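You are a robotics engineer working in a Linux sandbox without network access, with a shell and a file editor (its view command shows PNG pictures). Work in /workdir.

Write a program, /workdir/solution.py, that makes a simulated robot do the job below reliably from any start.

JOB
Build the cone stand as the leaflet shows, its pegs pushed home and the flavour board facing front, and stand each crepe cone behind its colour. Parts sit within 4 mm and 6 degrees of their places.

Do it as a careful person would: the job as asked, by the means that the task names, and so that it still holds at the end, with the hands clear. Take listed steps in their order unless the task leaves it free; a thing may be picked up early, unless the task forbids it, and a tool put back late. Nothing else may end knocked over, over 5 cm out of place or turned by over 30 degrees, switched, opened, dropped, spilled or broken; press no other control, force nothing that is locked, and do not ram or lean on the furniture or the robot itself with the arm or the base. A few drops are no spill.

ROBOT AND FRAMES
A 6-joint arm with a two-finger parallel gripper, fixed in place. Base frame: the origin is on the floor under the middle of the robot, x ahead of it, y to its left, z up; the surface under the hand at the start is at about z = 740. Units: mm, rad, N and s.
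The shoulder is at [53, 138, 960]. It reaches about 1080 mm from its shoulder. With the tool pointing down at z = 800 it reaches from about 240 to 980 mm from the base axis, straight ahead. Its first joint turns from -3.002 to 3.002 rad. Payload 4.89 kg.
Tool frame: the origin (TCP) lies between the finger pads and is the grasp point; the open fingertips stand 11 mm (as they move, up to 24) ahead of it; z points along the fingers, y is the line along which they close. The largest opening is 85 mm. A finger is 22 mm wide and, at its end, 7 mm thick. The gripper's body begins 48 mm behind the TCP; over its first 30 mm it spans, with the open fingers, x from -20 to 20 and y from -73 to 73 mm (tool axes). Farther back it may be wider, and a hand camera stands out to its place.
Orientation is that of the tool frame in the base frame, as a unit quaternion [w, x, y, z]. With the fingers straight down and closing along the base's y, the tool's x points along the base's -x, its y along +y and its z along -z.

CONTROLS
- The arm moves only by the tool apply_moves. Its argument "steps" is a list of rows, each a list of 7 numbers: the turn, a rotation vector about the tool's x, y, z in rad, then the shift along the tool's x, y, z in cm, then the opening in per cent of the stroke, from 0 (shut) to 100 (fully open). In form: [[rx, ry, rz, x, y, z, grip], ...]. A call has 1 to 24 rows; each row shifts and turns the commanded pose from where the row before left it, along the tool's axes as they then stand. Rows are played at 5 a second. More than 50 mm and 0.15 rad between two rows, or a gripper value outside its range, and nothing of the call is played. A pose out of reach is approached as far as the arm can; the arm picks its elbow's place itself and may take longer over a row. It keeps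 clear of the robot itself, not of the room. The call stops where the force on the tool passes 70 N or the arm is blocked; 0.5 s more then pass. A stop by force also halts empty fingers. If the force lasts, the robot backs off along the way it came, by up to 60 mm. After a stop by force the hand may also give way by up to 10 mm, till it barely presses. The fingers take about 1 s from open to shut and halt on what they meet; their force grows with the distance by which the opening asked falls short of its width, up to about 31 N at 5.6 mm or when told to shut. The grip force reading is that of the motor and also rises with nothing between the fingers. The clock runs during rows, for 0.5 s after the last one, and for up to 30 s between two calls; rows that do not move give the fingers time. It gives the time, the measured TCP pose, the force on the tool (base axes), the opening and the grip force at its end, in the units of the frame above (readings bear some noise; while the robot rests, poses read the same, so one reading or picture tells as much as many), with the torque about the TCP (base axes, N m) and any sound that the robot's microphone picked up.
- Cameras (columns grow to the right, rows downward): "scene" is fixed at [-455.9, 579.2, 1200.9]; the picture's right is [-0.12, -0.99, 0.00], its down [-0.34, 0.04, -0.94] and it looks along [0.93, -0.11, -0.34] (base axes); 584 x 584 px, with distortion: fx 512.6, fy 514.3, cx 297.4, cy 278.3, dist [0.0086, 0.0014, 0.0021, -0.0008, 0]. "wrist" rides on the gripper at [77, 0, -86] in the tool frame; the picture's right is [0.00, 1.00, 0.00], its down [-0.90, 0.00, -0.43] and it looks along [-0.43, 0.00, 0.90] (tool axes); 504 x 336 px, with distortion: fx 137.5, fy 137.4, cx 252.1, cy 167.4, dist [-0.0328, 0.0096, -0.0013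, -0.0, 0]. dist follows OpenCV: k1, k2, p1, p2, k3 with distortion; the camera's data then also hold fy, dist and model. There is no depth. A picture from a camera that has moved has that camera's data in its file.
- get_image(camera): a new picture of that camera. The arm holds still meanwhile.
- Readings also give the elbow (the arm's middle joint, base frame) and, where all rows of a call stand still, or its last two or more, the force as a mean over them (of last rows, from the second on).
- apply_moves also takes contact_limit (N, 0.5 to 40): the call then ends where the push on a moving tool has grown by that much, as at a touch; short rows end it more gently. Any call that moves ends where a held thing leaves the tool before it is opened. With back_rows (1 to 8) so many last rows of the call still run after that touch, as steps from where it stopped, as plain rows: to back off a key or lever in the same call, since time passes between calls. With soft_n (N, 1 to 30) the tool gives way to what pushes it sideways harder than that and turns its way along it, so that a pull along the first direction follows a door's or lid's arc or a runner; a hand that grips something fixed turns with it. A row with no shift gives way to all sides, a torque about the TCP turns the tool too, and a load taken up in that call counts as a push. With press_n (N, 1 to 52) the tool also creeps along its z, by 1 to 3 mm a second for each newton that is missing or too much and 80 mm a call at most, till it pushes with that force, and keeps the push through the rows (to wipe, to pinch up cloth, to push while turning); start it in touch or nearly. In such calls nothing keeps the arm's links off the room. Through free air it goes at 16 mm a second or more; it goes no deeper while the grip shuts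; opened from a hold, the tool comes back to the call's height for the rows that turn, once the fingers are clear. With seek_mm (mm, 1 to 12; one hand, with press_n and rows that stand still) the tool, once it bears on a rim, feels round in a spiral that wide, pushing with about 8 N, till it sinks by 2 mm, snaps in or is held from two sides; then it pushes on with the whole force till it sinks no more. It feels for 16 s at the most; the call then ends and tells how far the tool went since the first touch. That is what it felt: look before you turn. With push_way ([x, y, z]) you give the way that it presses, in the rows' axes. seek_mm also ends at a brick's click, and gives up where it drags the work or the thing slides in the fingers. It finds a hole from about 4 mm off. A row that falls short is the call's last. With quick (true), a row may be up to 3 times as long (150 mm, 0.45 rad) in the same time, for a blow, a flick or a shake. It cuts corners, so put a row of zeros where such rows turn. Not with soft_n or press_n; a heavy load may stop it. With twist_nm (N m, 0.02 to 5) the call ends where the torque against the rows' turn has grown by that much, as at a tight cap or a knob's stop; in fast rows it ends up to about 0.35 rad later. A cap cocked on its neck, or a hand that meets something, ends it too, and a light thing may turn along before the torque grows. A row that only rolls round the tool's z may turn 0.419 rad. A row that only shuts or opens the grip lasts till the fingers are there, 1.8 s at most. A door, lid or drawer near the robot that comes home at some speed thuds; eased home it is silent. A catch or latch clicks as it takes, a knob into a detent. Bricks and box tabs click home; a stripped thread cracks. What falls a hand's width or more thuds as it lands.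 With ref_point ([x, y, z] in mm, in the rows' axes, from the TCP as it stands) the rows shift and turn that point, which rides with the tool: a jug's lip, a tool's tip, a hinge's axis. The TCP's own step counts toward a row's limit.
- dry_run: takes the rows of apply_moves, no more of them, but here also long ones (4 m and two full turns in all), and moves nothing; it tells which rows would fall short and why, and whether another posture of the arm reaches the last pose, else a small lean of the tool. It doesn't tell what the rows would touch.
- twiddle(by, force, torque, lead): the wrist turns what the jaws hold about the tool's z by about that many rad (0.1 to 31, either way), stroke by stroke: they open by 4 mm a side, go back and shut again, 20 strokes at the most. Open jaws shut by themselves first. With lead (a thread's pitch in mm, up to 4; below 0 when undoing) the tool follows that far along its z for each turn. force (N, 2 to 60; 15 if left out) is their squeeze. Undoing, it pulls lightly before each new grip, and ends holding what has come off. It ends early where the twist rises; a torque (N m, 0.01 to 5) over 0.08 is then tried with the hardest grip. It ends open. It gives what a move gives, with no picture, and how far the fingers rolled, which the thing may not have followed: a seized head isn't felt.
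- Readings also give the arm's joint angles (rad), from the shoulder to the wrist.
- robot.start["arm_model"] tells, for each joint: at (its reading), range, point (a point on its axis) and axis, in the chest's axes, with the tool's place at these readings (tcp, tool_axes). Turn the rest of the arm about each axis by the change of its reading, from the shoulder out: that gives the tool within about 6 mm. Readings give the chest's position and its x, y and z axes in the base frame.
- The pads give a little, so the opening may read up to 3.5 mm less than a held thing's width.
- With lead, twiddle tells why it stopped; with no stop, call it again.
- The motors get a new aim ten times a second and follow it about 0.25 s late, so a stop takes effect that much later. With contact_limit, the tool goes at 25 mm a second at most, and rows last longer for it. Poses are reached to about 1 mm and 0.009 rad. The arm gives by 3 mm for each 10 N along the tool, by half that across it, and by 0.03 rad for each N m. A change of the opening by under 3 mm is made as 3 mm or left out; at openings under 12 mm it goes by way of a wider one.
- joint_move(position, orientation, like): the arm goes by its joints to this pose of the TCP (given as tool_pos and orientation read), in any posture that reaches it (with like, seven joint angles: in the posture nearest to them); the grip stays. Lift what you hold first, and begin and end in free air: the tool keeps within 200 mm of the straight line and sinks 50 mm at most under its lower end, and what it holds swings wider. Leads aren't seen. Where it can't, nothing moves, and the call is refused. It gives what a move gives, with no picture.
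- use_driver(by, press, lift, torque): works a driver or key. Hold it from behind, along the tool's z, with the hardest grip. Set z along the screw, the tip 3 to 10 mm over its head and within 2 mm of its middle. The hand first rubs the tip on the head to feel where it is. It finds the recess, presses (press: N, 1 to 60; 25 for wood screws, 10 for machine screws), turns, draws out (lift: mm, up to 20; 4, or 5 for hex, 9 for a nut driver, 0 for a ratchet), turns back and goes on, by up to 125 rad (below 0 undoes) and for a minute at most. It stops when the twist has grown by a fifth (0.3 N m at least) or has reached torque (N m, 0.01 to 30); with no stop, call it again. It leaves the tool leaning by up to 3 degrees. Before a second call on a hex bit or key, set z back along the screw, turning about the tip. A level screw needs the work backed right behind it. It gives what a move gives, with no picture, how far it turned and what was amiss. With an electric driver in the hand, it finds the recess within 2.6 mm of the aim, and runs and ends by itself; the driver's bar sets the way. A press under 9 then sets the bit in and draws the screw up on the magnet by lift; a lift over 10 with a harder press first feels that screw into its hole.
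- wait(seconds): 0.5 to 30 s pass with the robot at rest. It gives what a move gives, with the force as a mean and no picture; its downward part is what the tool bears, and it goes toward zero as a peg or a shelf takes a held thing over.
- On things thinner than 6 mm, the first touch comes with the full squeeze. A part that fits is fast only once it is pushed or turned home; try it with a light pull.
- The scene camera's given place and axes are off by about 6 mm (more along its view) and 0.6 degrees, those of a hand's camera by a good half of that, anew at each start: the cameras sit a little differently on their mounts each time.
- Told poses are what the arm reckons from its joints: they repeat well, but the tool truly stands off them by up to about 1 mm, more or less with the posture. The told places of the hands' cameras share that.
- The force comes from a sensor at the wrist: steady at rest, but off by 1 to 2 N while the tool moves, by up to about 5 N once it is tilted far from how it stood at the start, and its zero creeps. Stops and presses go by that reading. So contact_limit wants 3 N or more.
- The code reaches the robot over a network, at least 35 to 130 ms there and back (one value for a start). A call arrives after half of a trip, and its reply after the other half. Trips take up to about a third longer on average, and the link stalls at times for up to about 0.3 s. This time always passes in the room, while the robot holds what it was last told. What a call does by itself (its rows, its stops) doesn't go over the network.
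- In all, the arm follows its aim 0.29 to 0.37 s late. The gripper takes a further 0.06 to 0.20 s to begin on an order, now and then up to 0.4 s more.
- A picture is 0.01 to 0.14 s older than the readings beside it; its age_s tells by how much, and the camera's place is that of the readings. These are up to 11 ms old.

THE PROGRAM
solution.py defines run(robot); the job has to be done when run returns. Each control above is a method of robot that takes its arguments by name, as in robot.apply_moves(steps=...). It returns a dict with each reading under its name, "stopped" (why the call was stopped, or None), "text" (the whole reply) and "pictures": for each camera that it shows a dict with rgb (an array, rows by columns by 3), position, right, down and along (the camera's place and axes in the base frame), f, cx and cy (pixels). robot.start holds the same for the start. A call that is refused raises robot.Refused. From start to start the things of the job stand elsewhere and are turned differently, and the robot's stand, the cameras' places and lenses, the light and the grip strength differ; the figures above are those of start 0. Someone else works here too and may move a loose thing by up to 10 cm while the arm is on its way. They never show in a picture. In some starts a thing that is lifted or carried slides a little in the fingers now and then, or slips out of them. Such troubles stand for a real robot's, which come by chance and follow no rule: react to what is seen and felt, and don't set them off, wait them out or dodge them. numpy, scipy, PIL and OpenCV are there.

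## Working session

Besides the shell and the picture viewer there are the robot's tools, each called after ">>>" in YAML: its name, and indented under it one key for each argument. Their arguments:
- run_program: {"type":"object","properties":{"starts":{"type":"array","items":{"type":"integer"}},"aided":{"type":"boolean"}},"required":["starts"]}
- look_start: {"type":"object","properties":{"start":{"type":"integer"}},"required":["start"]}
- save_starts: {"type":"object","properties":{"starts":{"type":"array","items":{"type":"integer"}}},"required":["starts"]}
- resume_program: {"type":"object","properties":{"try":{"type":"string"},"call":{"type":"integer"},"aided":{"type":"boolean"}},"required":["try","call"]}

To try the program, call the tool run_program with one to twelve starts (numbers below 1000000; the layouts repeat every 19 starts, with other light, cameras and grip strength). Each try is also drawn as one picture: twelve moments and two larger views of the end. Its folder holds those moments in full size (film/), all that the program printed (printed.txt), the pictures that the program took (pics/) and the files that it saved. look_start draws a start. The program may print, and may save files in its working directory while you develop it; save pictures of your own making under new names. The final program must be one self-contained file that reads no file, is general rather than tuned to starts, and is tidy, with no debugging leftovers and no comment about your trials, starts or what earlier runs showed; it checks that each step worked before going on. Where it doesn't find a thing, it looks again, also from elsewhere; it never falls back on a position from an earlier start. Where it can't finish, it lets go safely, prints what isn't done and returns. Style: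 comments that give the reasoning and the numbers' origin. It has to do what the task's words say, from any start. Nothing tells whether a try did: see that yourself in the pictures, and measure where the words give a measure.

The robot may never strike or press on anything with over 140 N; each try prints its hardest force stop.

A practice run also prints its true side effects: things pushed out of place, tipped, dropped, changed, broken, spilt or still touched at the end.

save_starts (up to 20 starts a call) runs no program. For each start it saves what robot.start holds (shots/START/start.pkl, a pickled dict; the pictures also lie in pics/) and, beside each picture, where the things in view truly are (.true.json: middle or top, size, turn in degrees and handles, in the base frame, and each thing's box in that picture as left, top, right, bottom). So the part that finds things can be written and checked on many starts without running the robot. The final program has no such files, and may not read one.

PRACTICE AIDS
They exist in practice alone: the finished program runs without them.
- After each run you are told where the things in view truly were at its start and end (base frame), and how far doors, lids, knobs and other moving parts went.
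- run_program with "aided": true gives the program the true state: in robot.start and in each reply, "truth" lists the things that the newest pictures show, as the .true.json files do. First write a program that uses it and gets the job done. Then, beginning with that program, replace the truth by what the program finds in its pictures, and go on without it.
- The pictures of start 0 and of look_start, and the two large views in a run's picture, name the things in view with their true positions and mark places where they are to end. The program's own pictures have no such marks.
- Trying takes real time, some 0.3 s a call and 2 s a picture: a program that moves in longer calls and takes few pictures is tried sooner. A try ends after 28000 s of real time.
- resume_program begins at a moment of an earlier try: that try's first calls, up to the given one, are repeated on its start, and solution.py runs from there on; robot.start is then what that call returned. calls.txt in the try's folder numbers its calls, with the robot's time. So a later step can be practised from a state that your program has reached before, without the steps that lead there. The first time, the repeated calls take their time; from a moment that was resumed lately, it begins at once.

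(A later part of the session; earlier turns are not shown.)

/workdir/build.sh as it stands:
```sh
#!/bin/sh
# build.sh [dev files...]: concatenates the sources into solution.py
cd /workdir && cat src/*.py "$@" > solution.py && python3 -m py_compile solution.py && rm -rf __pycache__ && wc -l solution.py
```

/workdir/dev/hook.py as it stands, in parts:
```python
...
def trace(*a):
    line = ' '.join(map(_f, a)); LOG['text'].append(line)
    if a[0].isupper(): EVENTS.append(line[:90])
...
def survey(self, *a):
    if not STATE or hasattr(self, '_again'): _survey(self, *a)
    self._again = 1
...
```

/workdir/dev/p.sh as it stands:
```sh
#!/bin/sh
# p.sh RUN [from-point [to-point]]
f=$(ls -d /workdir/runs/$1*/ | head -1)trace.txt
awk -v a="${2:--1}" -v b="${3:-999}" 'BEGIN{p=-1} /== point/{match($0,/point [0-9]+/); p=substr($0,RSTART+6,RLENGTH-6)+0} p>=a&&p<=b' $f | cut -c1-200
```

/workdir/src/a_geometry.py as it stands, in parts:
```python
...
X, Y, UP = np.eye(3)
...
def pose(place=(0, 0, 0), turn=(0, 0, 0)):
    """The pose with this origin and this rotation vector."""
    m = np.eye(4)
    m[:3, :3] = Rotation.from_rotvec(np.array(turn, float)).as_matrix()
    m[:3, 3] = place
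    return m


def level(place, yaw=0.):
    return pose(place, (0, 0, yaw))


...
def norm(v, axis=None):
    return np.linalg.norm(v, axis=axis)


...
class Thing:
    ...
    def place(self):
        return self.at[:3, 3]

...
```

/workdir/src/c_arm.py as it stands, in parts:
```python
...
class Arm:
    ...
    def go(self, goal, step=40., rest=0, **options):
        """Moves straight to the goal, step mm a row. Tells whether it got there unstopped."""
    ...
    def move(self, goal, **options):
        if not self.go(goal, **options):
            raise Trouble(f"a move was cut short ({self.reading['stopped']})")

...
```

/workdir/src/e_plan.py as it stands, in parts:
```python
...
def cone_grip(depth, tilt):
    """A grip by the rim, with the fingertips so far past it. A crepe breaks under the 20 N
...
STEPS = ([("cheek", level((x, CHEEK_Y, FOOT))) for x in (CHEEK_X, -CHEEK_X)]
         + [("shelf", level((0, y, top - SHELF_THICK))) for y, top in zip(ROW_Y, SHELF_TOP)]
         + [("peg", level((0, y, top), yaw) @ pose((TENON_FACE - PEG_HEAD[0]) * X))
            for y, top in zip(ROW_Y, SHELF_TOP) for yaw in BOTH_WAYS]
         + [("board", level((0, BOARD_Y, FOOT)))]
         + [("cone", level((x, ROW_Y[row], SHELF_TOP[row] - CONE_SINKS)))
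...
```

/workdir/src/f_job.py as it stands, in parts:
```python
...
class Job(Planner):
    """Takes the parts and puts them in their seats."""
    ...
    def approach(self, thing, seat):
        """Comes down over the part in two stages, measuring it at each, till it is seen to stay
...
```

>>> run_program:
  starts: [2,9,11,12,13,14,15,16]
  aided: true

```text
start 2: the program ran to its end; ended at 1354 s after 755 calls; force stops 0; side effects: none; picture: runs/032_start2/film.png
truly, at the start (base frame, mm): stand plinth middle [571.0, 527.0, 753.0], turned -43.0 degrees; stand cheek middle [333.0, 685.0, 825.0], turned -56.0 degrees; stand cheek middle [364.0, 639.0, 825.0], turned -56.0 degrees; cone shelf middle [290.0, 514.0, 746.0], turned -49.0 degrees; locking peg middle [218.0, 675.0, 748.0], turned -41.0 degrees; locking peg middle [843.0, 127.0, 748.0], turned 131.0 degrees; red crepe cone middle [847.0, 356.0, 814.0], turned -44.0 degrees; yellow crepe cone middle [847.0, 250.0, 814.0], turned -44.0 degrees; brown crepe cone middle [741.0, 353.0, 814.0], turned -44.0 degrees; cone shelf middle [557.0, 301.0, 746.0], turned 124.0 degrees; locking peg middle [262.0, 725.0, 748.0], turned -93.0 degrees; locking peg middle [742.0, 264.0, 748.0], turned -32.0 degrees; red crepe cone middle [900.0, 304.0, 814.0], turned -44.0 degrees; yellow crepe cone middle [794.0, 302.0, 814.0], turned -44.0 degrees; brown crepe cone middle [794.0, 408.0, 814.0], turned -44.0 degrees; flavour board middle [408.0, 874.0, 773.0], turned 40.0 degrees
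truly, at the end (base frame, mm): stand plinth middle [571.0, 527.0, 753.0], turned -43.0 degrees; stand cheek middle [495.0, 610.0, 829.0], turned -43.0 degrees; stand cheek middle [659.0, 458.0, 829.0], turned -43.0 degrees; cone shelf middle [602.0, 560.0, 886.0], turned 137.0 degrees; locking peg middle [518.0, 639.0, 900.0], turned 137.0 degrees; locking peg middle [686.0, 482.0, 900.0], turned -43.0 degrees; red crepe cone middle [552.0, 607.0, 886.0], turned -15.0 degrees; yellow crepe cone middle [552.0, 506.0, 846.0], turned 2.0 degrees; brown crepe cone middle [602.0, 460.0, 846.0], turned 119.0 degrees; cone shelf middle [552.0, 506.0, 846.0], turned -43.0 degrees; locking peg middle [468.0, 586.0, 860.0], turned 137.0 degrees; locking peg middle [637.0, 429.0, 860.0], turned -43.0 degrees; red crepe cone middle [502.0, 552.0, 846.0], turned -41.0 degrees; yellow crepe cone middle [602.0, 560.0, 886.0], turned -85.0 degrees; brown crepe cone middle [652.0, 514.0, 886.0], turned -88.0 degrees; flavour board middle [519.0, 471.0, 777.0], turned -43.0 degrees
The stand is built and filled.
built 15 cpu 183 TROUBLE shelf the shelf did not find its tenons [598.5 561.5 946.2]

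start 9: the program ran to its end; ended at 2666 s after 946 calls; force stops 0; side effects: none; picture: runs/032_start9/film.png
truly, at the start (base frame, mm): stand plinth middle [484.0, 496.0, 753.0], turned -34.0 degrees; stand cheek middle [304.0, 726.0, 825.0], turned -63.0 degrees; stand cheek middle [330.0, 676.0, 825.0], turned -63.0 degrees; cone shelf middle [224.0, 482.0, 746.0], turned -44.0 degrees; locking peg middle [34.0, 760.0, 748.0], turned -56.0 degrees; locking peg middle [635.0, 83.0, 748.0], turned -53.0 degrees; red crepe cone middle [745.0, 310.0, 814.0], turned -51.0 degrees; yellow crepe cone middle [732.0, 205.0, 814.0], turned -51.0 degrees; brown crepe cone middle [639.0, 320.0, 814.0], turned -51.0 degrees; cone shelf middle [453.0, 270.0, 746.0], turned -49.0 degrees; locking peg middle [160.0, 633.0, 748.0], turned 121.0 degrees; locking peg middle [621.0, 213.0, 748.0], turned -25.0 degrees; red crepe cone middle [791.0, 253.0, 814.0], turned -51.0 degrees; yellow crepe cone middle [686.0, 262.0, 814.0], turned -51.0 degrees; brown crepe cone middle [698.0, 368.0, 814.0], turned -51.0 degrees; flavour board middle [214.0, 778.0, 773.0], turned 34.0 degrees
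truly, at the end (base frame, mm): stand plinth middle [484.0, 496.0, 753.0], turned -34.0 degrees; stand cheek middle [397.0, 567.0, 829.0], turned -34.0 degrees; stand cheek middle [581.0, 441.0, 829.0], turned -34.0 degrees; cone shelf middle [510.0, 534.0, 886.0], turned 146.0 degrees; locking peg middle [415.0, 600.0, 900.0], turned 146.0 degrees; locking peg middle [605.0, 470.0, 900.0], turned -34.0 degrees; red crepe cone middle [745.0, 310.0, 814.0], turned -51.0 degrees; yellow crepe cone middle [732.0, 205.0, 814.0], turned -51.0 degrees; brown crepe cone middle [639.0, 320.0, 814.0], turned -51.0 degrees; cone shelf middle [468.0, 473.0, 846.0], turned 146.0 degrees; locking peg middle [373.0, 539.0, 860.0], turned 146.0 degrees; locking peg middle [563.0, 408.0, 860.0], turned -34.0 degrees; red crepe cone middle [791.0, 253.0, 814.0], turned -51.0 degrees; yellow crepe cone middle [686.0, 262.0, 814.0], turned -51.0 degrees; brown crepe cone middle [698.0, 368.0, 814.0], turned -51.0 degrees; flavour board middle [214.0, 778.0, 773.0], turned 34.0 degrees
Stopped, as the board could not be put in its place.
Not in place: board, cone, cone, cone, cone, cone, cone.
built 8 cpu 1277 TROUBLE peg the fingers missed the peg [619.0 203.4 771.1]|TROUBLE peg the fingers missed the peg [611.9 207.1 771.2]|TROUBLE peg the fingers missed the peg [605.3 212.8 771.8]|TROUBLE peg the fingers missed the peg [598.5 216.7 770.7]|TROUBLE peg the fingers missed the peg [589.0 221.2 769.5]|TROUBLE board the colours of the board could not be read [257.8 804.7 953.4]|TROUBLE board no grip on the board is within reach [609.8 572.7 938.3]|TROUBLE board no grip on the board is within reach [647.1

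start 11: the program ran to its end; ended at 2845 s after 1133 calls; force stops 0; side effects: stand strawberry broken; picture: runs/032_start11/film.png
truly, at the start (base frame, mm): stand plinth middle [575.0, 579.0, 753.0], turned -42.0 degrees; stand cheek middle [381.0, 744.0, 825.0], turned -55.0 degrees; stand cheek middle [413.0, 698.0, 825.0], turned -55.0 degrees; cone shelf middle [333.0, 513.0, 746.0], turned -48.0 degrees; locking peg middle [151.0, 769.0, 748.0], turned 75.0 degrees; locking peg middle [773.0, 136.0, 748.0], turned -17.0 degrees; red crepe cone middle [784.0, 378.0, 814.0], turned -46.0 degrees; yellow crepe cone middle [781.0, 272.0, 814.0], turned -46.0 degrees; brown crepe cone middle [678.0, 378.0, 814.0], turned -46.0 degrees; cone shelf middle [583.0, 292.0, 746.0], turned -50.0 degrees; locking peg middle [164.0, 670.0, 748.0], turned 150.0 degrees; locking peg middle [871.0, 234.0, 748.0], turned -30.0 degrees; red crepe cone middle [836.0, 325.0, 814.0], turned -46.0 degrees; yellow crepe cone middle [730.0, 325.0, 814.0], turned -46.0 degrees; brown crepe cone middle [733.0, 431.0, 814.0], turned -46.0 degrees; flavour board middle [331.0, 839.0, 773.0], turned 17.0 degrees
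truly, at the end (base frame, mm): stand plinth middle [576.0, 580.0, 753.0], turned -43.0 degrees; stand cheek middle [502.0, 665.0, 829.0], turned -43.0 degrees; stand cheek middle [665.0, 512.0, 829.0], turned -43.0 degrees; cone shelf middle [559.0, 562.0, 846.0], turned 137.0 degrees; locking peg middle [525.0, 694.0, 900.0], turned 137.0 degrees; locking peg middle [694.0, 535.0, 900.0], turned -43.0 degrees; red crepe cone middle [560.0, 662.0, 886.0], turned -22.0 degrees; yellow crepe cone middle [782.0, 272.0, 814.0], turned -46.0 degrees; brown crepe cone middle [679.0, 378.0, 814.0], turned -46.0 degrees; cone shelf middle [610.0, 615.0, 886.0], turned 137.0 degrees; locking peg middle [474.0, 641.0, 860.0], turned 137.0 degrees; locking peg middle [644.0, 482.0, 860.0], turned -43.0 degrees; red crepe cone middle [836.0, 325.0, 814.0], turned -46.0 degrees; yellow crepe cone middle [610.0, 615.0, 886.0], turned -88.0 degrees; brown crepe cone middle [733.0, 431.0, 814.0], turned -46.0 degrees; flavour board middle [525.0, 525.0, 777.0], turned -43.0 degrees
Stopped, as the cone could not be put in its place.
Not in place: cone, cone, cone, cone, cone.
built 10 cpu 1001 TROUBLE peg the peg is no longer where it was [149.9 678.6 788.5]|UNBUILD cone|TROUBLE cone the cone was not found [783.0 299.9 926.8]|TROUBLE cone the cone was not found [587.2 692.6 988.5]|TROUBLE cone the cone was not found [579.8 700.2 983.8]|TROUBLE cone the cone was not found [774.0 287.4 924.7]|TROUBLE cone the cone was not found [581.7 697.1 987.7]|TROUBLE cone the cone was not found [782.8 299.0 926.0]|TROUBLE cone the cone was not found [580.4 699.7 980.1]|TROUBLE cone the cone was not

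start 12: the program ran to its end; ended at 1165 s after 627 calls; force stops 0; side effects: none; picture: runs/032_start12/film.png
truly, at the start (base frame, mm): stand plinth middle [607.0, 523.0, 753.0], turned -48.0 degrees; stand cheek middle [388.0, 699.0, 825.0], turned -50.0 degrees; stand cheek middle [424.0, 657.0, 825.0], turned -50.0 degrees; cone shelf middle [361.0, 523.0, 746.0], turned -45.0 degrees; locking peg middle [157.0, 730.0, 748.0], turned -127.0 degrees; locking peg middle [843.0, 117.0, 748.0], turned 156.0 degrees; red crepe cone middle [918.0, 341.0, 814.0], turned -48.0 degrees; yellow crepe cone middle [911.0, 235.0, 814.0], turned -48.0 degrees; brown crepe cone middle [812.0, 345.0, 814.0], turned -48.0 degrees; cone shelf middle [575.0, 247.0, 746.0], turned -41.0 degrees; locking peg middle [267.0, 716.0, 748.0], turned 134.0 degrees; locking peg middle [759.0, 266.0, 748.0], turned -20.0 degrees; red crepe cone middle [968.0, 286.0, 814.0], turned -48.0 degrees; yellow crepe cone middle [862.0, 290.0, 814.0], turned -48.0 degrees; brown crepe cone middle [869.0, 396.0, 814.0], turned -48.0 degrees; flavour board middle [337.0, 811.0, 773.0], turned 31.0 degrees
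truly, at the end (base frame, mm): stand plinth middle [607.0, 523.0, 753.0], turned -48.0 degrees; stand cheek middle [539.0, 612.0, 829.0], turned -48.0 degrees; stand cheek middle [689.0, 447.0, 829.0], turned -48.0 degrees; cone shelf middle [642.0, 554.0, 886.0], turned -48.0 degrees; locking peg middle [564.0, 639.0, 900.0], turned 132.0 degrees; locking peg middle [719.0, 469.0, 900.0], turned -48.0 degrees; red crepe cone middle [596.0, 604.0, 886.0], turned -93.0 degrees; yellow crepe cone middle [586.0, 505.0, 846.0], turned -21.0 degrees; brown crepe cone middle [687.0, 504.0, 886.0], turned -97.0 degrees; cone shelf middle [586.0, 505.0, 846.0], turned 132.0 degrees; locking peg middle [509.0, 590.0, 860.0], turned 132.0 degrees; locking peg middle [664.0, 420.0, 860.0], turned -48.0 degrees; red crepe cone middle [541.0, 555.0, 846.0], turned -48.0 degrees; yellow crepe cone middle [642.0, 554.0, 886.0], turned -93.0 degrees; brown crepe cone middle [632.0, 455.0, 846.0], turned 12.0 degrees; flavour board middle [551.0, 472.0, 777.0], turned -48.0 degrees
The stand is built and filled.
built 15 cpu 207 TROUBLE shelf the shelf is no longer where it was [361.0 523.7 776.8]|BOARD HIGH 15.37 2.77

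start 13: the program ran to its end; ended at 1432 s after 523 calls; force stops 0; side effects: stand key is still touched; picture: runs/032_start13/film.png
truly, at the start (base frame, mm): stand plinth middle [548.0, 388.0, 753.0], turned -44.0 degrees; stand cheek middle [366.0, 595.0, 825.0], turned -60.0 degrees; stand cheek middle [394.0, 546.0, 825.0], turned -60.0 degrees; cone shelf middle [325.0, 364.0, 746.0], turned -47.0 degrees; locking peg middle [63.0, 527.0, 748.0], turned -82.0 degrees; locking peg middle [691.0, -59.0, 748.0], turned -168.0 degrees; red crepe cone middle [804.0, 137.0, 814.0], turned -52.0 degrees; yellow crepe cone middle [790.0, 32.0, 814.0], turned -52.0 degrees; brown crepe cone middle [699.0, 149.0, 814.0], turned -52.0 degrees; cone shelf middle [556.0, 119.0, 746.0], turned -46.0 degrees; locking peg middle [158.0, 437.0, 748.0], turned 132.0 degrees; locking peg middle [740.0, -23.0, 748.0], turned -44.0 degrees; red crepe cone middle [850.0, 79.0, 814.0], turned -52.0 degrees; yellow crepe cone middle [744.0, 91.0, 814.0], turned -52.0 degrees; brown crepe cone middle [758.0, 196.0, 814.0], turned -52.0 degrees; flavour board middle [269.0, 631.0, 773.0], turned 42.0 degrees
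truly, at the end (base frame, mm): stand plinth middle [548.0, 388.0, 753.0], turned -44.0 degrees; stand cheek middle [474.0, 473.0, 829.0], turned -44.0 degrees; stand cheek middle [636.0, 318.0, 829.0], turned -44.0 degrees; cone shelf middle [529.0, 369.0, 846.0], turned 136.0 degrees; locking peg middle [63.0, 527.0, 748.0], turned -82.0 degrees; locking peg middle [691.0, -59.0, 748.0], turned -168.0 degrees; red crepe cone middle [804.0, 137.0, 814.0], turned -52.0 degrees; yellow crepe cone middle [790.0, 32.0, 814.0], turned -52.0 degrees; brown crepe cone middle [699.0, 149.0, 814.0], turned -52.0 degrees; cone shelf middle [581.0, 423.0, 886.0], turned 136.0 degrees; locking peg middle [158.0, 437.0, 748.0], turned 132.0 degrees; locking peg middle [543.0, 150.0, 1009.0], turned -90.0 degrees; red crepe cone middle [850.0, 79.0, 814.0], turned -52.0 degrees; yellow crepe cone middle [744.0, 91.0, 814.0], turned -52.0 degrees; brown crepe cone middle [758.0, 196.0, 814.0], turned -52.0 degrees; flavour board middle [269.0, 631.0, 773.0], turned 42.0 degrees
Stopped, as the peg could not be put in its place.
Not in place: peg, peg, peg, peg, board, cone, cone, cone, cone, cone, cone.
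built 4 cpu 732 TROUBLE peg the fingers missed the peg [734.3 -30.4 771.8]|TROUBLE peg the fingers missed the peg [729.3 -24.7 772.0]|TROUBLE peg the fingers missed the peg [724.8 -17.6 770.7]|TROUBLE peg the fingers missed the peg [723.6 -7.3 772.0]|DROPPED peg the part slipped out of the fingers [717.2 -2.0 771.1]|DROPPED peg the part slipped out of the fingers [711.0 3.1 771.7]|TROUBLE peg the fingers missed the peg [704.1 7.8 771.8]|TROUBLE peg the fingers missed the peg [697.3 11.9 771.6]|DROPPED peg the p

start 14: the program ran to its end; ended at 2177 s after 853 calls; force stops 0; side effects: none; picture: runs/032_start14/film.png
truly, at the start (base frame, mm): stand plinth middle [535.0, 371.0, 753.0], turned -35.0 degrees; stand cheek middle [374.0, 584.0, 825.0], turned -41.0 degrees; stand cheek middle [416.0, 547.0, 825.0], turned -41.0 degrees; cone shelf middle [260.0, 369.0, 746.0], turned -36.0 degrees; locking peg middle [249.0, 509.0, 748.0], turned 35.0 degrees; locking peg middle [655.0, -10.0, 748.0], turned -111.0 degrees; red crepe cone middle [789.0, 215.0, 814.0], turned -44.0 degrees; yellow crepe cone middle [788.0, 109.0, 814.0], turned -44.0 degrees; brown crepe cone middle [683.0, 212.0, 814.0], turned -44.0 degrees; cone shelf middle [497.0, 156.0, 746.0], turned -53.0 degrees; locking peg middle [167.0, 539.0, 748.0], turned 151.0 degrees; locking peg middle [758.0, 11.0, 748.0], turned -176.0 degrees; red crepe cone middle [842.0, 163.0, 814.0], turned -44.0 degrees; yellow crepe cone middle [735.0, 161.0, 814.0], turned -44.0 degrees; brown crepe cone middle [736.0, 267.0, 814.0], turned -44.0 degrees; flavour board middle [285.0, 644.0, 773.0], turned 40.0 degrees
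truly, at the end (base frame, mm): stand plinth middle [535.0, 371.0, 753.0], turned -35.0 degrees; stand cheek middle [449.0, 443.0, 829.0], turned -35.0 degrees; stand cheek middle [633.0, 315.0, 829.0], turned -35.0 degrees; cone shelf middle [562.0, 409.0, 886.0], turned 145.0 degrees; locking peg middle [425.0, 415.0, 860.0], turned 145.0 degrees; locking peg middle [614.0, 282.0, 860.0], turned -35.0 degrees; red crepe cone middle [506.0, 448.0, 886.0], turned -8.0 degrees; yellow crepe cone middle [788.0, 107.0, 814.0], turned -44.0 degrees; brown crepe cone middle [682.0, 210.0, 814.0], turned -44.0 degrees; cone shelf middle [520.0, 348.0, 846.0], turned 145.0 degrees; locking peg middle [468.0, 475.0, 900.0], turned 145.0 degrees; locking peg middle [657.0, 344.0, 900.0], turned -37.0 degrees; red crepe cone middle [841.0, 162.0, 814.0], turned -44.0 degrees; yellow crepe cone middle [562.0, 409.0, 886.0], turned -152.0 degrees; brown crepe cone middle [618.0, 370.0, 884.0], turned -85.0 degrees; flavour board middle [492.0, 309.0, 777.0], turned -35.0 degrees
Stopped, as the cone could not be put in its place.
Not in place: cone, cone, cone, cone.
built 11 cpu 739 DROPPED cone the cone is no longer in the fingers [617.5 368.4 946.8]|TROUBLE cone the cone was not found [390.1 828.1 911.1]|TROUBLE cone the cone was not found [736.1 382.2 919.1]|TROUBLE cone the cone was not found [386.6 832.0 910.6]|TROUBLE cone no grip on the cone is within reach [674.1 359.8 986.7]|TROUBLE cone no grip on the cone is within reach [573.2 445.4 989.9]|TROUBLE cone a move was cut short (None) [639.7 382.0 949.9]|TROUBLE cone no grip on the cone is within reach [639.7 383.5 1

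start 15: the program ran to its end; ended at 1451 s after 731 calls; force stops 0; side effects: none; picture: runs/032_start15/film.png
truly, at the start (base frame, mm): stand plinth middle [463.0, 461.0, 753.0], turned -50.0 degrees; stand cheek middle [273.0, 643.0, 825.0], turned -50.0 degrees; stand cheek middle [309.0, 600.0, 825.0], turned -50.0 degrees; cone shelf middle [242.0, 433.0, 746.0], turned -35.0 degrees; locking peg middle [57.0, 608.0, 748.0], turned 111.0 degrees; locking peg middle [619.0, 160.0, 748.0], turned -22.0 degrees; red crepe cone middle [729.0, 270.0, 814.0], turned -54.0 degrees; yellow crepe cone middle [712.0, 165.0, 814.0], turned -54.0 degrees; brown crepe cone middle [624.0, 284.0, 814.0], turned -54.0 degrees; cone shelf middle [440.0, 177.0, 746.0], turned -46.0 degrees; locking peg middle [190.0, 667.0, 748.0], turned 151.0 degrees; locking peg middle [660.0, 49.0, 748.0], turned -69.0 degrees; red crepe cone middle [773.0, 210.0, 814.0], turned -54.0 degrees; yellow crepe cone middle [668.0, 225.0, 814.0], turned -54.0 degrees; brown crepe cone middle [686.0, 329.0, 814.0], turned -54.0 degrees; flavour board middle [278.0, 800.0, 773.0], turned 45.0 degrees
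truly, at the end (base frame, mm): stand plinth middle [462.0, 461.0, 753.0], turned -50.0 degrees; stand cheek middle [398.0, 553.0, 829.0], turned -50.0 degrees; stand cheek middle [541.0, 381.0, 829.0], turned -50.0 degrees; cone shelf middle [441.0, 443.0, 846.0], turned 130.0 degrees; locking peg middle [424.0, 579.0, 900.0], turned 130.0 degrees; locking peg middle [515.0, 355.0, 860.0], turned -50.0 degrees; red crepe cone middle [454.0, 543.0, 886.0], turned -31.0 degrees; yellow crepe cone middle [441.0, 443.0, 846.0], turned -13.0 degrees; brown crepe cone middle [541.0, 439.0, 886.0], turned -102.0 degrees; cone shelf middle [497.0, 491.0, 886.0], turned 130.0 degrees; locking peg middle [367.0, 533.0, 860.0], turned 130.0 degrees; locking peg middle [572.0, 402.0, 900.0], turned -50.0 degrees; red crepe cone middle [397.0, 496.0, 846.0], turned 16.0 degrees; yellow crepe cone middle [497.0, 491.0, 886.0], turned 169.0 degrees; brown crepe cone middle [484.0, 391.0, 846.0], turned 108.0 degrees; flavour board middle [404.0, 412.0, 777.0], turned -50.0 degrees
The stand is built and filled.
built 15 cpu 344 TROUBLE peg the fingers missed the peg [615.0 152.2 772.0]|TROUBLE peg the fingers missed the peg [606.6 158.5 772.2]|TROUBLE peg the fingers missed the peg [597.4 160.7 771.7]|TROUBLE peg the fingers missed the peg [588.2 164.2 771.5]|BOARD HIGH 15.61 3.21

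start 16: the program ran to its end; ended at 2103 s after 995 calls; force stops 0; side effects: stand strawberry broken; picture: runs/032_start16/film.png
truly, at the start (base frame, mm): stand plinth middle [635.0, 509.0, 753.0], turned -42.0 degrees; stand cheek middle [419.0, 688.0, 825.0], turned -32.0 degrees; stand cheek middle [467.0, 659.0, 825.0], turned -32.0 degrees; cone shelf middle [369.0, 500.0, 746.0], turned 145.0 degrees; locking peg middle [154.0, 670.0, 748.0], turned -104.0 degrees; locking peg middle [718.0, 107.0, 748.0], turned -44.0 degrees; red crepe cone middle [888.0, 324.0, 814.0], turned -40.0 degrees; yellow crepe cone middle [897.0, 219.0, 814.0], turned -40.0 degrees; brown crepe cone middle [783.0, 313.0, 814.0], turned -40.0 degrees; cone shelf middle [614.0, 272.0, 746.0], turned -38.0 degrees; locking peg middle [278.0, 695.0, 748.0], turned 119.0 degrees; locking peg middle [731.0, 266.0, 748.0], turned -64.0 degrees; red crepe cone middle [945.0, 277.0, 814.0], turned -40.0 degrees; yellow crepe cone middle [840.0, 266.0, 814.0], turned -40.0 degrees; brown crepe cone middle [831.0, 372.0, 814.0], turned -40.0 degrees; flavour board middle [351.0, 785.0, 773.0], turned 68.0 degrees
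truly, at the end (base frame, mm): stand plinth middle [635.0, 509.0, 753.0], turned -42.0 degrees; stand cheek middle [559.0, 592.0, 829.0], turned -42.0 degrees; stand cheek middle [725.0, 441.0, 829.0], turned -42.0 degrees; cone shelf middle [667.0, 545.0, 886.0], turned -42.0 degrees; locking peg middle [582.0, 622.0, 900.0], turned 138.0 degrees; locking peg middle [752.0, 467.0, 900.0], turned -42.0 degrees; red crepe cone middle [617.0, 590.0, 886.0], turned -85.0 degrees; yellow crepe cone middle [617.0, 489.0, 846.0], turned -7.0 degrees; brown crepe cone middle [783.0, 312.0, 814.0], turned -40.0 degrees; cone shelf middle [617.0, 489.0, 846.0], turned 138.0 degrees; locking peg middle [532.0, 567.0, 860.0], turned 138.0 degrees; locking peg middle [702.0, 411.0, 860.0], turned -42.0 degrees; red crepe cone middle [945.0, 277.0, 813.0], turned -40.0 degrees; yellow crepe cone middle [667.0, 545.0, 886.0], turned -80.0 degrees; brown crepe cone middle [718.0, 499.0, 886.0], turned -96.0 degrees; flavour board middle [584.0, 453.0, 777.0], turned -42.0 degrees
Stopped, as the cone could not be put in its place.
Not in place: cone, cone.
built 13 cpu 474 TROUBLE board the board could not be lined up [552.5 455.7 858.2]|TROUBLE board the board could not be lined up [551.7 456.2 860.7]|DROPPED cone the part slipped out of the fingers [950.8 276.0 853.1]|SWUNG cone 0.71|DROPPED cone the cone is no longer in the fingers [560.7 534.5 1042.8]|DROPPED cone the cone is no longer in the fingers [952.2 277.7 930.4]|DROPPED cone the cone is no longer in the fingers [951.0 278.7 931.3]|DROPPED cone the cone is no longer in the fingers [951.5 278.6 931.3]|DR
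```

```bash
cd /workdir && dev/p.sh 032_start11 | grep -n "point\|cone" | sed -n '/cone call/,$p' | head -20 | cut -c1-150; dev/p.sh 032_start11 12 14 | cut -c1-200 | head -42; echo; dev/p.sh 032_start16 15 16 | cut -c1-200 | head -40
```

```text
211:== point 10 cone call 402 t 709.80
212:#87 #88 #89 #90 spot cone 0.71 [1.3 -0.4 0.0]
213:spot cone 0.69 [0.461 0.203 0.000]
214:spot cone 0.75 [1.3 -0.5 0.0]
215:spot cone 0.74 [-0.458 0.237 0.000]
216:spot cone 0.72 [-0.7 0.6 0.0]
217:spot cone 0.74 [0.8 0.9 0.0]
220:plan cone 0.000 0.000 [-0.0 0.0 -1.0] 0
221:#91 spot cone 0.84 [-0.7 0.4 0.0]
222:#92 spot cone 0.77 [0.2 0.6 0.0]
239:== point 11 cone call 438 t 794.80
240:plan cone 0.000 0.000 [-0.0 0.0 -1.0] 0
241:#100 spot cone 0.81 [0.1 1.4 0.0]
242:#101 spot cone 0.78 [0.4 -0.5 0.0]
255:UNBUILD cone
256:== point 12 cone call 461 t 836.80
257:searching cone [556.3 662.2 886.7]
259:locate cone
260:#111 #112 #113 #114 #115 #116 #117 locate cone [64.2 74.7 568.3 691.0 864.2 -0.8 -0.0 -0.6]
262:locate cone
== point 12 cone call 461 t 836.80
searching cone [556.3 662.2 886.7]
#107 #108 #109 #110 stand 0.70 [1.1 -0.7 -1.6] 0.003
locate cone
#111 #112 #113 #114 #115 #116 #117 locate cone [64.2 74.7 568.3 691.0 864.2 -0.8 -0.0 -0.6]
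#118 #119 #120 #121 stand 0.69 [-0.164 -0.192 -0.028] -0.001
locate cone
locate cone [63.9 74.5 570.3 692.0 862.5 -0.8 0.0 -0.6]
#122 #123 #124 #125 stand 0.73 [0.261 0.409 0.045] -0.002
locate cone
locate cone
locate cone
locate cone
locate cone
locate cone
locate cone [66.1 62.1 748.0 316.4 804.0 -0.7 -0.0 -0.7] [61.0 53.4 826.5 312.1 819.2 -0.9 -0.0 0.4]
#126 #127 #128 #129 stand 0.65 [-2.3 -1.1 -1.3] 0.009
locate cone
locate cone
TROUBLE cone the cone was not found [783.0 299.9 926.8]
== point 13 cone call 515 t 988.40
searching cone [748.0 316.4 804.0]
#130 #131 #132 #133 stand 0.74 [0.8 0.6 0.0] -0.006
locate cone [63.7 70.3 671.0 498.0 756.7 -1.0 0.0 0.2] [59.5 70.3 672.2 497.9 761.2 -1.0 0.0 0.3]
#134 #135 #136 #137 stand 0.66 [0.6 0.3 0.2] 0.003
locate cone
#138 #139 #140 #141 #142 #143 #144 locate cone [58.9 71.8 697.8 573.4 869.4 -0.8 0.0 -0.6]
#145 #146 #147 #148 stand 0.71 [0.4 -0.2 0.9] -0.004
locate cone
locate cone [60.0 61.9 748.4 316.5 804.5 -0.7 0.0 -0.7]
#149 #150 #151 #152 stand 0.72 [-1.9 -0.6 -1.6] 0.008
locate cone
locate cone
locate cone
locate cone [58.5 74.1 571.9 693.7 861.1 -0.8 0.0 -0.6]
#153 #154 #155 #156 stand 0.67 [2.1 0.6 1.3] -0.008
locate cone
locate cone [61.7 76.1 556.6 711.7 855.0 -0.8 0.0 -0.6]
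#157 #158 #159 #160 stand 0.70 [0.253 0.286 0.263] 0.000
locate cone
locate cone
locate cone

== point 15 cone call 483 t 889.70
plan cone 0.000 0.000 [-0.0 0.0 -1.0] 0
#121 spot cone 0.97 [0.039 -0.260 0.000]
#122 spot cone 0.92 [0.094 0.211 0.000]
gripped 49.60 1.20 [0.9 0.7 -0.6]
lifted 49.60 [0.9 0.1 -2.5]
#123 held 0.91 [0.2 -0.3 -1.0] [0.000 0.021 0.001] [0.6 -0.3 0.3]
#124 held 0.92 [-0.096 -0.110 -0.060] [-0.002 0.001 -0.003] [0.5 -0.4 0.2]
stand 0.89 [-0.342 0.198 0.387] 0.003
#125 held 0.89 [-0.063 0.016 0.077] [-0.001 0.000 0.001] [0.463 -0.406 0.303]
stand 0.86 [0.096 -0.039 -0.105] -0.000
#126 held 0.88 [0.057 0.025 -0.035] [0.002 0.002 0.001] [0.5 -0.4 0.3]
poke True -23.60 [0.9 0.2 0.3] [-0.060 -0.040 -0.010]
after [1.1 -0.7 0.9] [0.9 0.2 0.3] [0.020 0.130 -0.040]
#127 stand 0.86 [-0.136 -0.159 0.136] -0.000
sits 0.84 0.85 [-0.3 -1.3 -0.9] 0.031
== point 16 cone call 505 t 925.40
plan cone 0.54 0.000 [-0.0 0.0 -1.0] 0
#128 spot cone 0.92 [-0.237 -0.425 0.000]
#129 spot cone 0.89 [-0.246 -0.217 0.000]
gripped 49.30 1.60 [1.1 0.7 -0.7]
lifted 49.60 [1.2 0.0 -2.8]
#130 held 0.89 [0.2 -0.3 -1.2] [0.001 0.025 0.002] [0.6 -0.3 -1.3]
#131 held 0.89 [-0.250 -0.201 0.110] [-0.001 0.006 -0.007] [0.3 -0.5 -1.2]
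stand 0.86 [-0.226 0.112 -0.030] 0.000
#132 held 0.88 [0.133 -0.004 -0.071] [-0.002 -0.002 0.002] [0.5 -0.5 -1.3]
stand 0.87 [0.285 -0.112 -0.106] -0.000
#133 held 0.87 [-0.238 0.156 0.277] [0.005 0.006 0.002] [0.2 -0.3 -1.0]
poke True -23.90 [1.6 -0.1 1.3] [-0.030 0.020 0.000]
after [-0.1 0.1 1.0] [1.6 -0.1 1.3] [0.030 0.180 -0.020]
#134 stand 0.90 [-0.031 -0.000 0.009] 0.000
sits 0.84 0.94 [0.7 0.9 -1.2] 0.002
```

```bash
cd /workdir && dev/p.sh 032_start11 10 11 | cut -c1-150 | tail -38; echo; dev/p.sh 032_start16 17 19 | cut -c1-150 | head -40; dev/p.sh 032_start14 11 11 | cut -c1-150 | head -20; grep -h "^gripped 4[6-9]\|^gripped 5[0-2]" runs/03[12]*/trace.txt | cut -c9-18 | sort | tr '\n' ';'
```

```text
fruit [-0.6 -0.6 0.2 -0.5 -0.5 0.1] [0.322 0.266 -0.123 -0.045 0.023 -0.015]
colours yellow yellow red brown brown red
plan cone 0.000 0.000 [-0.0 0.0 -1.0] 0
#91 spot cone 0.84 [-0.7 0.4 0.0]
#92 spot cone 0.77 [0.2 0.6 0.0]
gripped 49.60 0.70 [0.5 -0.9 0.6]
lifted 49.60 [0.9 0.1 -0.9]
#93 held 0.70 [4.1 0.1 9.5] [0.002 0.025 -0.000] [4.1 0.1 10.6]
#94 held 0.73 [3.5 0.0 -1.6] [-0.009 -0.020 0.013] [7.3 0.3 9.1]
stand 0.82 [0.5 1.9 1.1] -0.005
#95 held 0.78 [-4.7 0.0 12.6] [0.001 0.009 0.001] [2.7 0.3 21.7]
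stand 0.86 [-0.237 -0.004 -0.322] -0.000
#96 held 0.73 [-2.0 -0.1 0.9] [-0.002 0.017 -0.009] [1.1 0.3 22.6]
stand 0.81 [0.0 0.0 0.8] 0.000
#97 held 0.76 [-0.7 0.2 0.2] [0.001 0.007 -0.002] [0.6 0.4 22.7]
stand 0.81 [0.374 -0.052 0.234] -0.000
#98 held 0.74 [0.219 -0.018 -0.462] [0.001 0.001 -0.005] [0.8 0.4 22.3]
poke False -26.90 [0.200 0.000 0.300] [0.040 -0.060 -0.020]
after [1.0 -0.6 -1.5] [0.200 0.000 0.300] [0.030 -0.010 0.000]
#99 stand 0.80 [-0.140 0.133 -0.255] -0.000
sits 0.59 0.53 [0.0 -5.3 -2.0] 0.033
== point 11 cone call 438 t 794.80
plan cone 0.000 0.000 [-0.0 0.0 -1.0] 0
#100 spot cone 0.81 [0.1 1.4 0.0]
#101 spot cone 0.78 [0.4 -0.5 0.0]
gripped 49.20 1.20 [-0.2 0.5 0.7]
lifted 49.20 [0.500 -0.100 -0.500]
#102 held 0.85 [-0.1 0.3 -1.4] [0.003 0.023 -0.004] [-0.102 0.290 -0.030]
#103 held 0.82 [0.330 -0.050 -0.093] [-0.002 -0.003 0.001] [0.227 0.239 -0.123]
stand 0.85 [-0.4 0.2 0.9] 0.001
#104 held 0.84 [0.087 0.049 -0.028] [0.001 0.002 0.001] [0.314 0.288 -0.152]
stand 0.88 [-0.3 0.3 -0.6] 0.002
#105 held 0.79 [0.112 0.175 -0.145] [0.002 0.011 0.002] [0.423 0.465 -0.300]
poke True -25.90 [0.0 -0.2 1.8] [-0.110 0.020 0.010]
after [-0.438 0.188 -0.420] [0.0 -0.2 1.8] [0.010 0.010 0.020]
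#106 stand 0.86 [0.1 -0.2 -0.6] -0.004
sits 0.56 0.56 [-1.3 -2.3 2.5] 0.028
UNBUILD cone

== point 17 cone call 527 t 961.60
plan cone 4.58 3.00 [-0.2 0.0 -1.0] 0
#135 spot cone 0.91 [0.6 -1.1 0.0]
#136 spot cone 0.89 [0.484 0.129 0.000]
stopped stopped in row 1: the held thing left the tool; the commanded pose is now the measured one
DROPPED cone the part slipped out of the fingers [950.8 276.0 853.1]
#137 #138 #139 #140 stand 0.91 [-0.169 0.257 -0.067] -0.000
sits 0.85 0.85 [-0.1 1.2 1.1] 0.025
sits 0.92 0.95 [-0.1 0.9 1.2] 0.020
sits 0.90 0.90 [0.4 0.1 0.8] 0.010
sits 0.84 0.85 [-0.2 0.4 0.9] 0.025
== point 18 cone call 549 t 996.60
searching cone [946.9 275.5 814.1]
#141 #142 #143 #144 stand 0.86 [-0.025 -0.468 -0.183] 0.000
locate cone [82.4 87.0 948.5 275.9 810.8 -0.0 0.0 1.0] [70.9 85.3 947.7 268.1 825.3 -0.3 -0.0 -1.0] [73.7 80.6 947.6 278.7 823.3 -0.3 0.0 -1.0]
#145 #146 #147 #148 stand 0.81 [-0.025 -0.457 0.187] 0.002
locate cone [71.0 87.8 947.0 274.7 812.6 -0.0 0.0 1.0]
found [947.0 274.7 812.6] [-0.0 0.0 1.0] truth (945.00 277.00 813.00) 0
plan cone 4.55 3.00 [-0.2 -0.0 -1.0] 0
#149 spot cone 0.82 [0.340 0.421 0.000]
#150 spot cone 0.74 [0.9 0.0 0.0]
gripped 48.70 0.100 [1.9 0.2 -1.1]
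lifted 48.70 [1.3 0.7 -1.5]
#151 SWUNG cone 0.71
held 0.71 [6.4 1.0 32.9] [-0.012 -0.308 0.034] [6.7 1.0 32.5]
#152 held 0.54 [0.000 -0.199 -0.000] [0.017 0.000 -0.032] [6.7 0.0 32.5]
DROPPED cone the cone is no longer in the fingers [560.7 534.5 1042.8]
#153 held 0.57 [-0.000 -0.000 -0.000] [-0.000 0.000 0.000] [6.7 -0.0 32.5]
#154 #155 #156 #157 stand 0.91 [0.0 1.1 -0.4] -0.002
sits 0.85 0.83 [-2.0 -0.7 2.8] 0.043
sits 0.83 0.88 [0.3 0.8 1.5] 0.019
sits 0.90 0.92 [0.4 -0.0 1.4] 0.013
sits 0.83 0.84 [0.1 -0.5 0.8] 0.001
== point 19 cone call 593 t 1109.00
searching cone [568.5 535.9 972.1]
#158 #159 #160 #161 stand 0.88 [0.1 -0.3 0.6] -0.000
locate cone
#162 #163 #164 #165 #166 #167 #168 locate cone
locate cone
locate cone
== point 11 cone call 432 t 822.70
plan cone 0.000 0.000 [-0.0 0.0 -1.0] 0
#94 spot cone 0.84 [-1.8 -2.4 0.0]
#95 spot cone 0.79 [-0.5 0.2 0.0]
gripped 48.70 1.30 [-0.3 1.3 0.9]
lifted 48.70 [-0.4 0.7 -0.6]
#96 held 0.71 [-0.3 -0.6 -0.1] [0.012 0.012 0.001] [-0.0 -0.6 -0.1]
#97 held 0.82 [-0.268 -0.281 0.126] [-0.008 0.003 0.003] [-0.3 -0.8 0.0]
stand 0.83 [1.0 0.4 0.1] -0.002
#98 held 0.81 [0.017 0.351 -0.059] [0.005 0.001 0.001] [-0.269 -0.487 -0.058]
stand 0.78 [-0.4 0.1 -1.5] -0.001
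#99 held 0.79 [-0.073 -0.059 0.154] [-0.002 0.001 0.000] [-0.3 -0.5 0.1]
stand 0.79 [0.027 -0.153 -0.145] 0.000
#100 held 0.56 [0.0 0.5 -0.0] [-0.007 -0.000 -0.006] [-0.346 -0.000 0.101]
DROPPED cone the cone is no longer in the fingers [617.5 368.4 946.8]
#101 held 0.56 [-0.000 0.000 0.000] [0.000 0.000 0.000] [-0.346 0.000 0.101]
#102 #103 #104 #105 stand 0.77 [0.7 0.9 1.1] 0.002
sits 0.61 0.66 [0.8 0.9 -1.5] 0.038
sits 0.70 0.76 [0.4 2.2 -1.0] 0.051
48.40 0.00;48.40 0.10;48.40 0.10;48.40 0.10;48.40 0.10;48.40 0.10;48.40 0.10;48.40 0.20;48.40 0.20;48.70 0.00;48.70 0.10;48.70 1.30;49.00 1.50;49.10 0.40;49.10 0.50;49.10 0.60;49.10 0.70;49.10 0.70;49.10 0.80;49.10 1.20;49.10 1.30;49.10 1.40;49.10 1.40;49.10 1.60;49.10 1.70;49.20 1.20;49.30 0.70;49.30 0.80;49.30 1.00;49.30 1.60;49.30 1.70;49.30 2.00;49.30 2.00;49.30 2.10;49.30 2.30;49.30 2.60;49.60 0.60;49.60 0.70;49.60 0.70;49.60 0.70;49.60 0.90;49.60 1.20;49.60 1.30;49.60 1.30;49.60 1.40;49.60 1.80;49.60 2.00;49.70 0.50;49.70 0.50;49.70 0.50;49.70 0.60;49.70 0.70;49.70 1.00;49.70 1.00;49.70 1.10;49.70 1.80;
```

```bash
cd /workdir && grep -n "gripped\|left the tool" runs/032_start11/trace.txt | tail -4; cat > dev/ex10.py <<'EOF'

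def build(self):
    self.survey(); arm = self.arm; R = arm.robot
    def raw(o):
        r = arm.reading = R.apply_moves(steps=[[0, 0, 0, 0, 0, 0, o / .85]]); arm.opening = o
        return '%.1f/%.1f%s' % (r['width'], r['gripper_force'], '!' * bool(r['stopped']))
    cones = sorted([t for t in self.loose if t.name == 'cone'], key=lambda t: norm(t.place[:2]))
    for k, thing in enumerate(cones):
        grip, back = self.approach(thing, STEPS[9][1]); at = thing.at
        t0 = np.round((grip.tool[:3, 2] @ X) / .124) * .125
        if k < 2: P = [(at @ level(0, np.radians(a)) @ cone_grip(42, t0).tool) for a in range(-24, 25, 3)]
        elif k < 3: P = [at @ cone_grip(d, t0).tool for d in range(26, 49, 2)]
        elif k < 4: P = [at @ cone_grip(42, t0).tool @ pose(y * Y) for y in (3, -3, 3, -3, 2, -2, 0, 0)] + [at @ cone_grip(42, t0).tool @ pose(y * X) for y in (3, -3, 6, -6, 9, -9)]
        else: P = [at @ level(0, np.radians(a)) @ cone_grip(42, t0 + (t0 == 0) * .125).tool for a in range(-12, 13, 3)]
        arm.opening = 59; arm.move(P[0] @ back, step=10); out = []
        for tool in P:
            arm.go(tool, step=10, rest=1); out.append(raw(49.1)); raw(59)
        trace('exp cone', k, t0, *out)
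        arm.aim = arm.at; arm.move(arm.aim @ pose(-70 * UP), step=15)
Job.build = build
EOF
./build.sh dev/hook.py dev/ex10.py
```

```text
171:gripped 16.00 22.70 [0.4 -0.6 0.2]
191:gripped 8.00 22.20 [0.8 -0.2 0.4]
223:gripped 49.60 0.70 [0.5 -0.9 0.6]
243:gripped 49.20 1.20 [-0.2 0.5 0.7]
2217 solution.py
```

>>> run_program:
  starts: [16,11]
  aided: true

```text
start 16: the program ran to its end; ended at 394 s after 301 calls; force stops 0; side effects: none; picture: runs/033_start16/film.png
truly, at the start (base frame, mm): stand plinth middle [635.0, 509.0, 753.0], turned -42.0 degrees; stand cheek middle [419.0, 688.0, 825.0], turned -32.0 degrees; stand cheek middle [467.0, 659.0, 825.0], turned -32.0 degrees; cone shelf middle [369.0, 500.0, 746.0], turned 145.0 degrees; locking peg middle [154.0, 670.0, 748.0], turned -104.0 degrees; locking peg middle [718.0, 107.0, 748.0], turned -44.0 degrees; red crepe cone middle [888.0, 324.0, 814.0], turned -40.0 degrees; yellow crepe cone middle [897.0, 219.0, 814.0], turned -40.0 degrees; brown crepe cone middle [783.0, 313.0, 814.0], turned -40.0 degrees; cone shelf middle [614.0, 272.0, 746.0], turned -38.0 degrees; locking peg middle [278.0, 695.0, 748.0], turned 119.0 degrees; locking peg middle [731.0, 266.0, 748.0], turned -64.0 degrees; red crepe cone middle [945.0, 277.0, 814.0], turned -40.0 degrees; yellow crepe cone middle [840.0, 266.0, 814.0], turned -40.0 degrees; brown crepe cone middle [831.0, 372.0, 814.0], turned -40.0 degrees; flavour board middle [351.0, 785.0, 773.0], turned 68.0 degrees
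truly, at the end (base frame, mm): stand plinth middle [635.0, 509.0, 753.0], turned -42.0 degrees; stand cheek middle [419.0, 688.0, 825.0], turned -32.0 degrees; stand cheek middle [467.0, 659.0, 825.0], turned -32.0 degrees; cone shelf middle [369.0, 500.0, 746.0], turned 145.0 degrees; locking peg middle [154.0, 670.0, 748.0], turned -104.0 degrees; locking peg middle [718.0, 107.0, 748.0], turned -44.0 degrees; red crepe cone middle [888.0, 322.0, 814.0], turned -40.0 degrees; yellow crepe cone middle [897.0, 216.0, 814.0], turned -40.0 degrees; brown crepe cone middle [783.0, 310.0, 814.0], turned -40.0 degrees; cone shelf middle [614.0, 272.0, 746.0], turned -38.0 degrees; locking peg middle [278.0, 695.0, 748.0], turned 119.0 degrees; locking peg middle [731.0, 266.0, 748.0], turned -64.0 degrees; red crepe cone middle [946.0, 275.0, 814.0], turned -40.0 degrees; yellow crepe cone middle [840.0, 263.0, 814.0], turned -40.0 degrees; brown crepe cone middle [831.0, 369.0, 814.0], turned -40.0 degrees; flavour board middle [351.0, 785.0, 773.0], turned 68.0 degrees
Not in place: cheek, cheek, shelf, shelf, peg, peg, peg, peg, board, cone, cone, cone, cone, cone, cone.
built 0 cpu 40

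start 11: the program ran to its end; ended at 401 s after 301 calls; force stops 0; side effects: none; picture: runs/033_start11/film.png
truly, at the start (base frame, mm): stand plinth middle [575.0, 579.0, 753.0], turned -42.0 degrees; stand cheek middle [381.0, 744.0, 825.0], turned -55.0 degrees; stand cheek middle [413.0, 698.0, 825.0], turned -55.0 degrees; cone shelf middle [333.0, 513.0, 746.0], turned -48.0 degrees; locking peg middle [151.0, 769.0, 748.0], turned 75.0 degrees; locking peg middle [773.0, 136.0, 748.0], turned -17.0 degrees; red crepe cone middle [784.0, 378.0, 814.0], turned -46.0 degrees; yellow crepe cone middle [781.0, 272.0, 814.0], turned -46.0 degrees; brown crepe cone middle [678.0, 378.0, 814.0], turned -46.0 degrees; cone shelf middle [583.0, 292.0, 746.0], turned -50.0 degrees; locking peg middle [164.0, 670.0, 748.0], turned 150.0 degrees; locking peg middle [871.0, 234.0, 748.0], turned -30.0 degrees; red crepe cone middle [836.0, 325.0, 814.0], turned -46.0 degrees; yellow crepe cone middle [730.0, 325.0, 814.0], turned -46.0 degrees; brown crepe cone middle [733.0, 431.0, 814.0], turned -46.0 degrees; flavour board middle [331.0, 839.0, 773.0], turned 17.0 degrees
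truly, at the end (base frame, mm): stand plinth middle [575.0, 579.0, 753.0], turned -42.0 degrees; stand cheek middle [381.0, 744.0, 825.0], turned -55.0 degrees; stand cheek middle [413.0, 698.0, 825.0], turned -55.0 degrees; cone shelf middle [333.0, 513.0, 746.0], turned -48.0 degrees; locking peg middle [151.0, 769.0, 748.0], turned 75.0 degrees; locking peg middle [773.0, 136.0, 748.0], turned -17.0 degrees; red crepe cone middle [785.0, 382.0, 814.0], turned -46.0 degrees; yellow crepe cone middle [782.0, 276.0, 814.0], turned -46.0 degrees; brown crepe cone middle [679.0, 382.0, 814.0], turned -46.0 degrees; cone shelf middle [583.0, 292.0, 746.0], turned -50.0 degrees; locking peg middle [164.0, 670.0, 748.0], turned 150.0 degrees; locking peg middle [871.0, 234.0, 748.0], turned -30.0 degrees; red crepe cone middle [837.0, 329.0, 814.0], turned -46.0 degrees; yellow crepe cone middle [731.0, 329.0, 814.0], turned -46.0 degrees; brown crepe cone middle [733.0, 435.0, 814.0], turned -46.0 degrees; flavour board middle [331.0, 839.0, 773.0], turned 17.0 degrees
Not in place: cheek, cheek, shelf, shelf, peg, peg, peg, peg, board, cone, cone, cone, cone, cone, cone.
built 0 cpu 45
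```

```bash
cd /workdir && grep -h "exp cone" runs/033*/trace.txt | cut -c1-230
```

```text
exp cone 0 0.000 49.6/1.0 49.6/0.3 49.6/0.1 50.0/0.1 49.6/1.3 49.6/0.3 50.0/0.1 49.2/0.6 49.2/0.2 49.6/0.2 49.6/0.6 50.0/0.1 49.2/0.5 49.6/0.8 49.6/0.2 49.6/0.1 50.0/0.8
exp cone 1 0.000 49.6/0.8 49.6/0.2 49.6/0.4 50.0/0.3 49.6/1.7 49.6/0.3 49.6/0.6 49.2/1.0 49.2/0.5 49.6/0.9 49.6/0.3 50.0/0.4 49.6/0.5 49.6/0.6 49.6/0.4 49.6/0.7 50.0/0.3
exp cone 2 0.000 49.6/1.1 49.6/0.9 49.6/1.0 50.0/0.0 49.2/0.7 49.6/0.6 49.6/0.7 49.6/0.5 50.0/0.6 49.2/0.1 49.2/0.0 49.6/0.7
exp cone 3 0.000 50.0/1.1 49.6/1.8 50.0/0.3 49.2/0.5 49.6/1.1 49.6/0.4 49.2/0.9 49.2/0.7 49.2/0.2 49.6/0.1 49.6/0.1 49.6/0.1 49.6/0.0 50.0/0.4
exp cone 4 0.000 49.6/1.5 49.6/0.4 49.6/0.2 49.2/0.9 49.6/0.6 49.6/0.4 50.0/0.3 50.0/0.8 49.6/1.4
exp cone 5 0.000 49.6/1.0 50.0/0.2 49.6/1.5 49.6/0.4 49.6/0.0 49.6/0.6 50.0/0.2 49.6/1.3 49.6/0.8
exp cone 0 0.000 49.6/0.4 49.9/0.6 49.9/0.7 49.6/1.1 49.3/0.1 49.6/0.0 49.6/0.5 49.6/0.1 49.6/1.6 49.6/0.4 49.6/0.5 49.6/0.1 49.6/0.1 49.9/0.5 49.6/1.2 49.6/0.7 49.6/0.0
exp cone 1 0.000 49.6/0.1 49.9/0.4 49.6/0.9 49.6/0.0 49.6/0.1 49.6/0.1 49.6/0.1 49.9/0.4 49.6/1.1 49.6/0.5 49.6/0.0 49.6/0.7 49.6/0.2 49.9/0.0 49.3/1.8 49.6/0.3 49.6/0.3
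exp cone 2 0.000 49.9/1.5 49.6/1.8 49.6/1.0 49.9/0.3 49.6/1.5 49.6/0.4 49.9/0.6 49.9/0.2 49.6/0.8 49.6/0.4 49.6/0.5 49.6/0.4
exp cone 3 0.000 49.9/0.8 49.6/1.5 49.9/1.4 49.6/1.5 49.6/0.7 49.9/1.2 49.6/1.3 49.6/0.9 49.6/0.4 49.9/0.3 49.6/1.8 49.9/1.1 49.6/0.4 49.9/0.5
exp cone 4 0.12 49.3/1.1 49.6/0.8 49.6/0.6 49.6/0.6 49.6/1.7 49.6/0.1 49.6/0.2 49.6/0.1 49.6/0.2
exp cone 5 0.25 49.6/0.0 49.9/0.5 49.6/1.4 49.6/1.3 49.6/0.8 49.9/0.8 49.3/0.8 49.3/0.6 49.6/0.3
```

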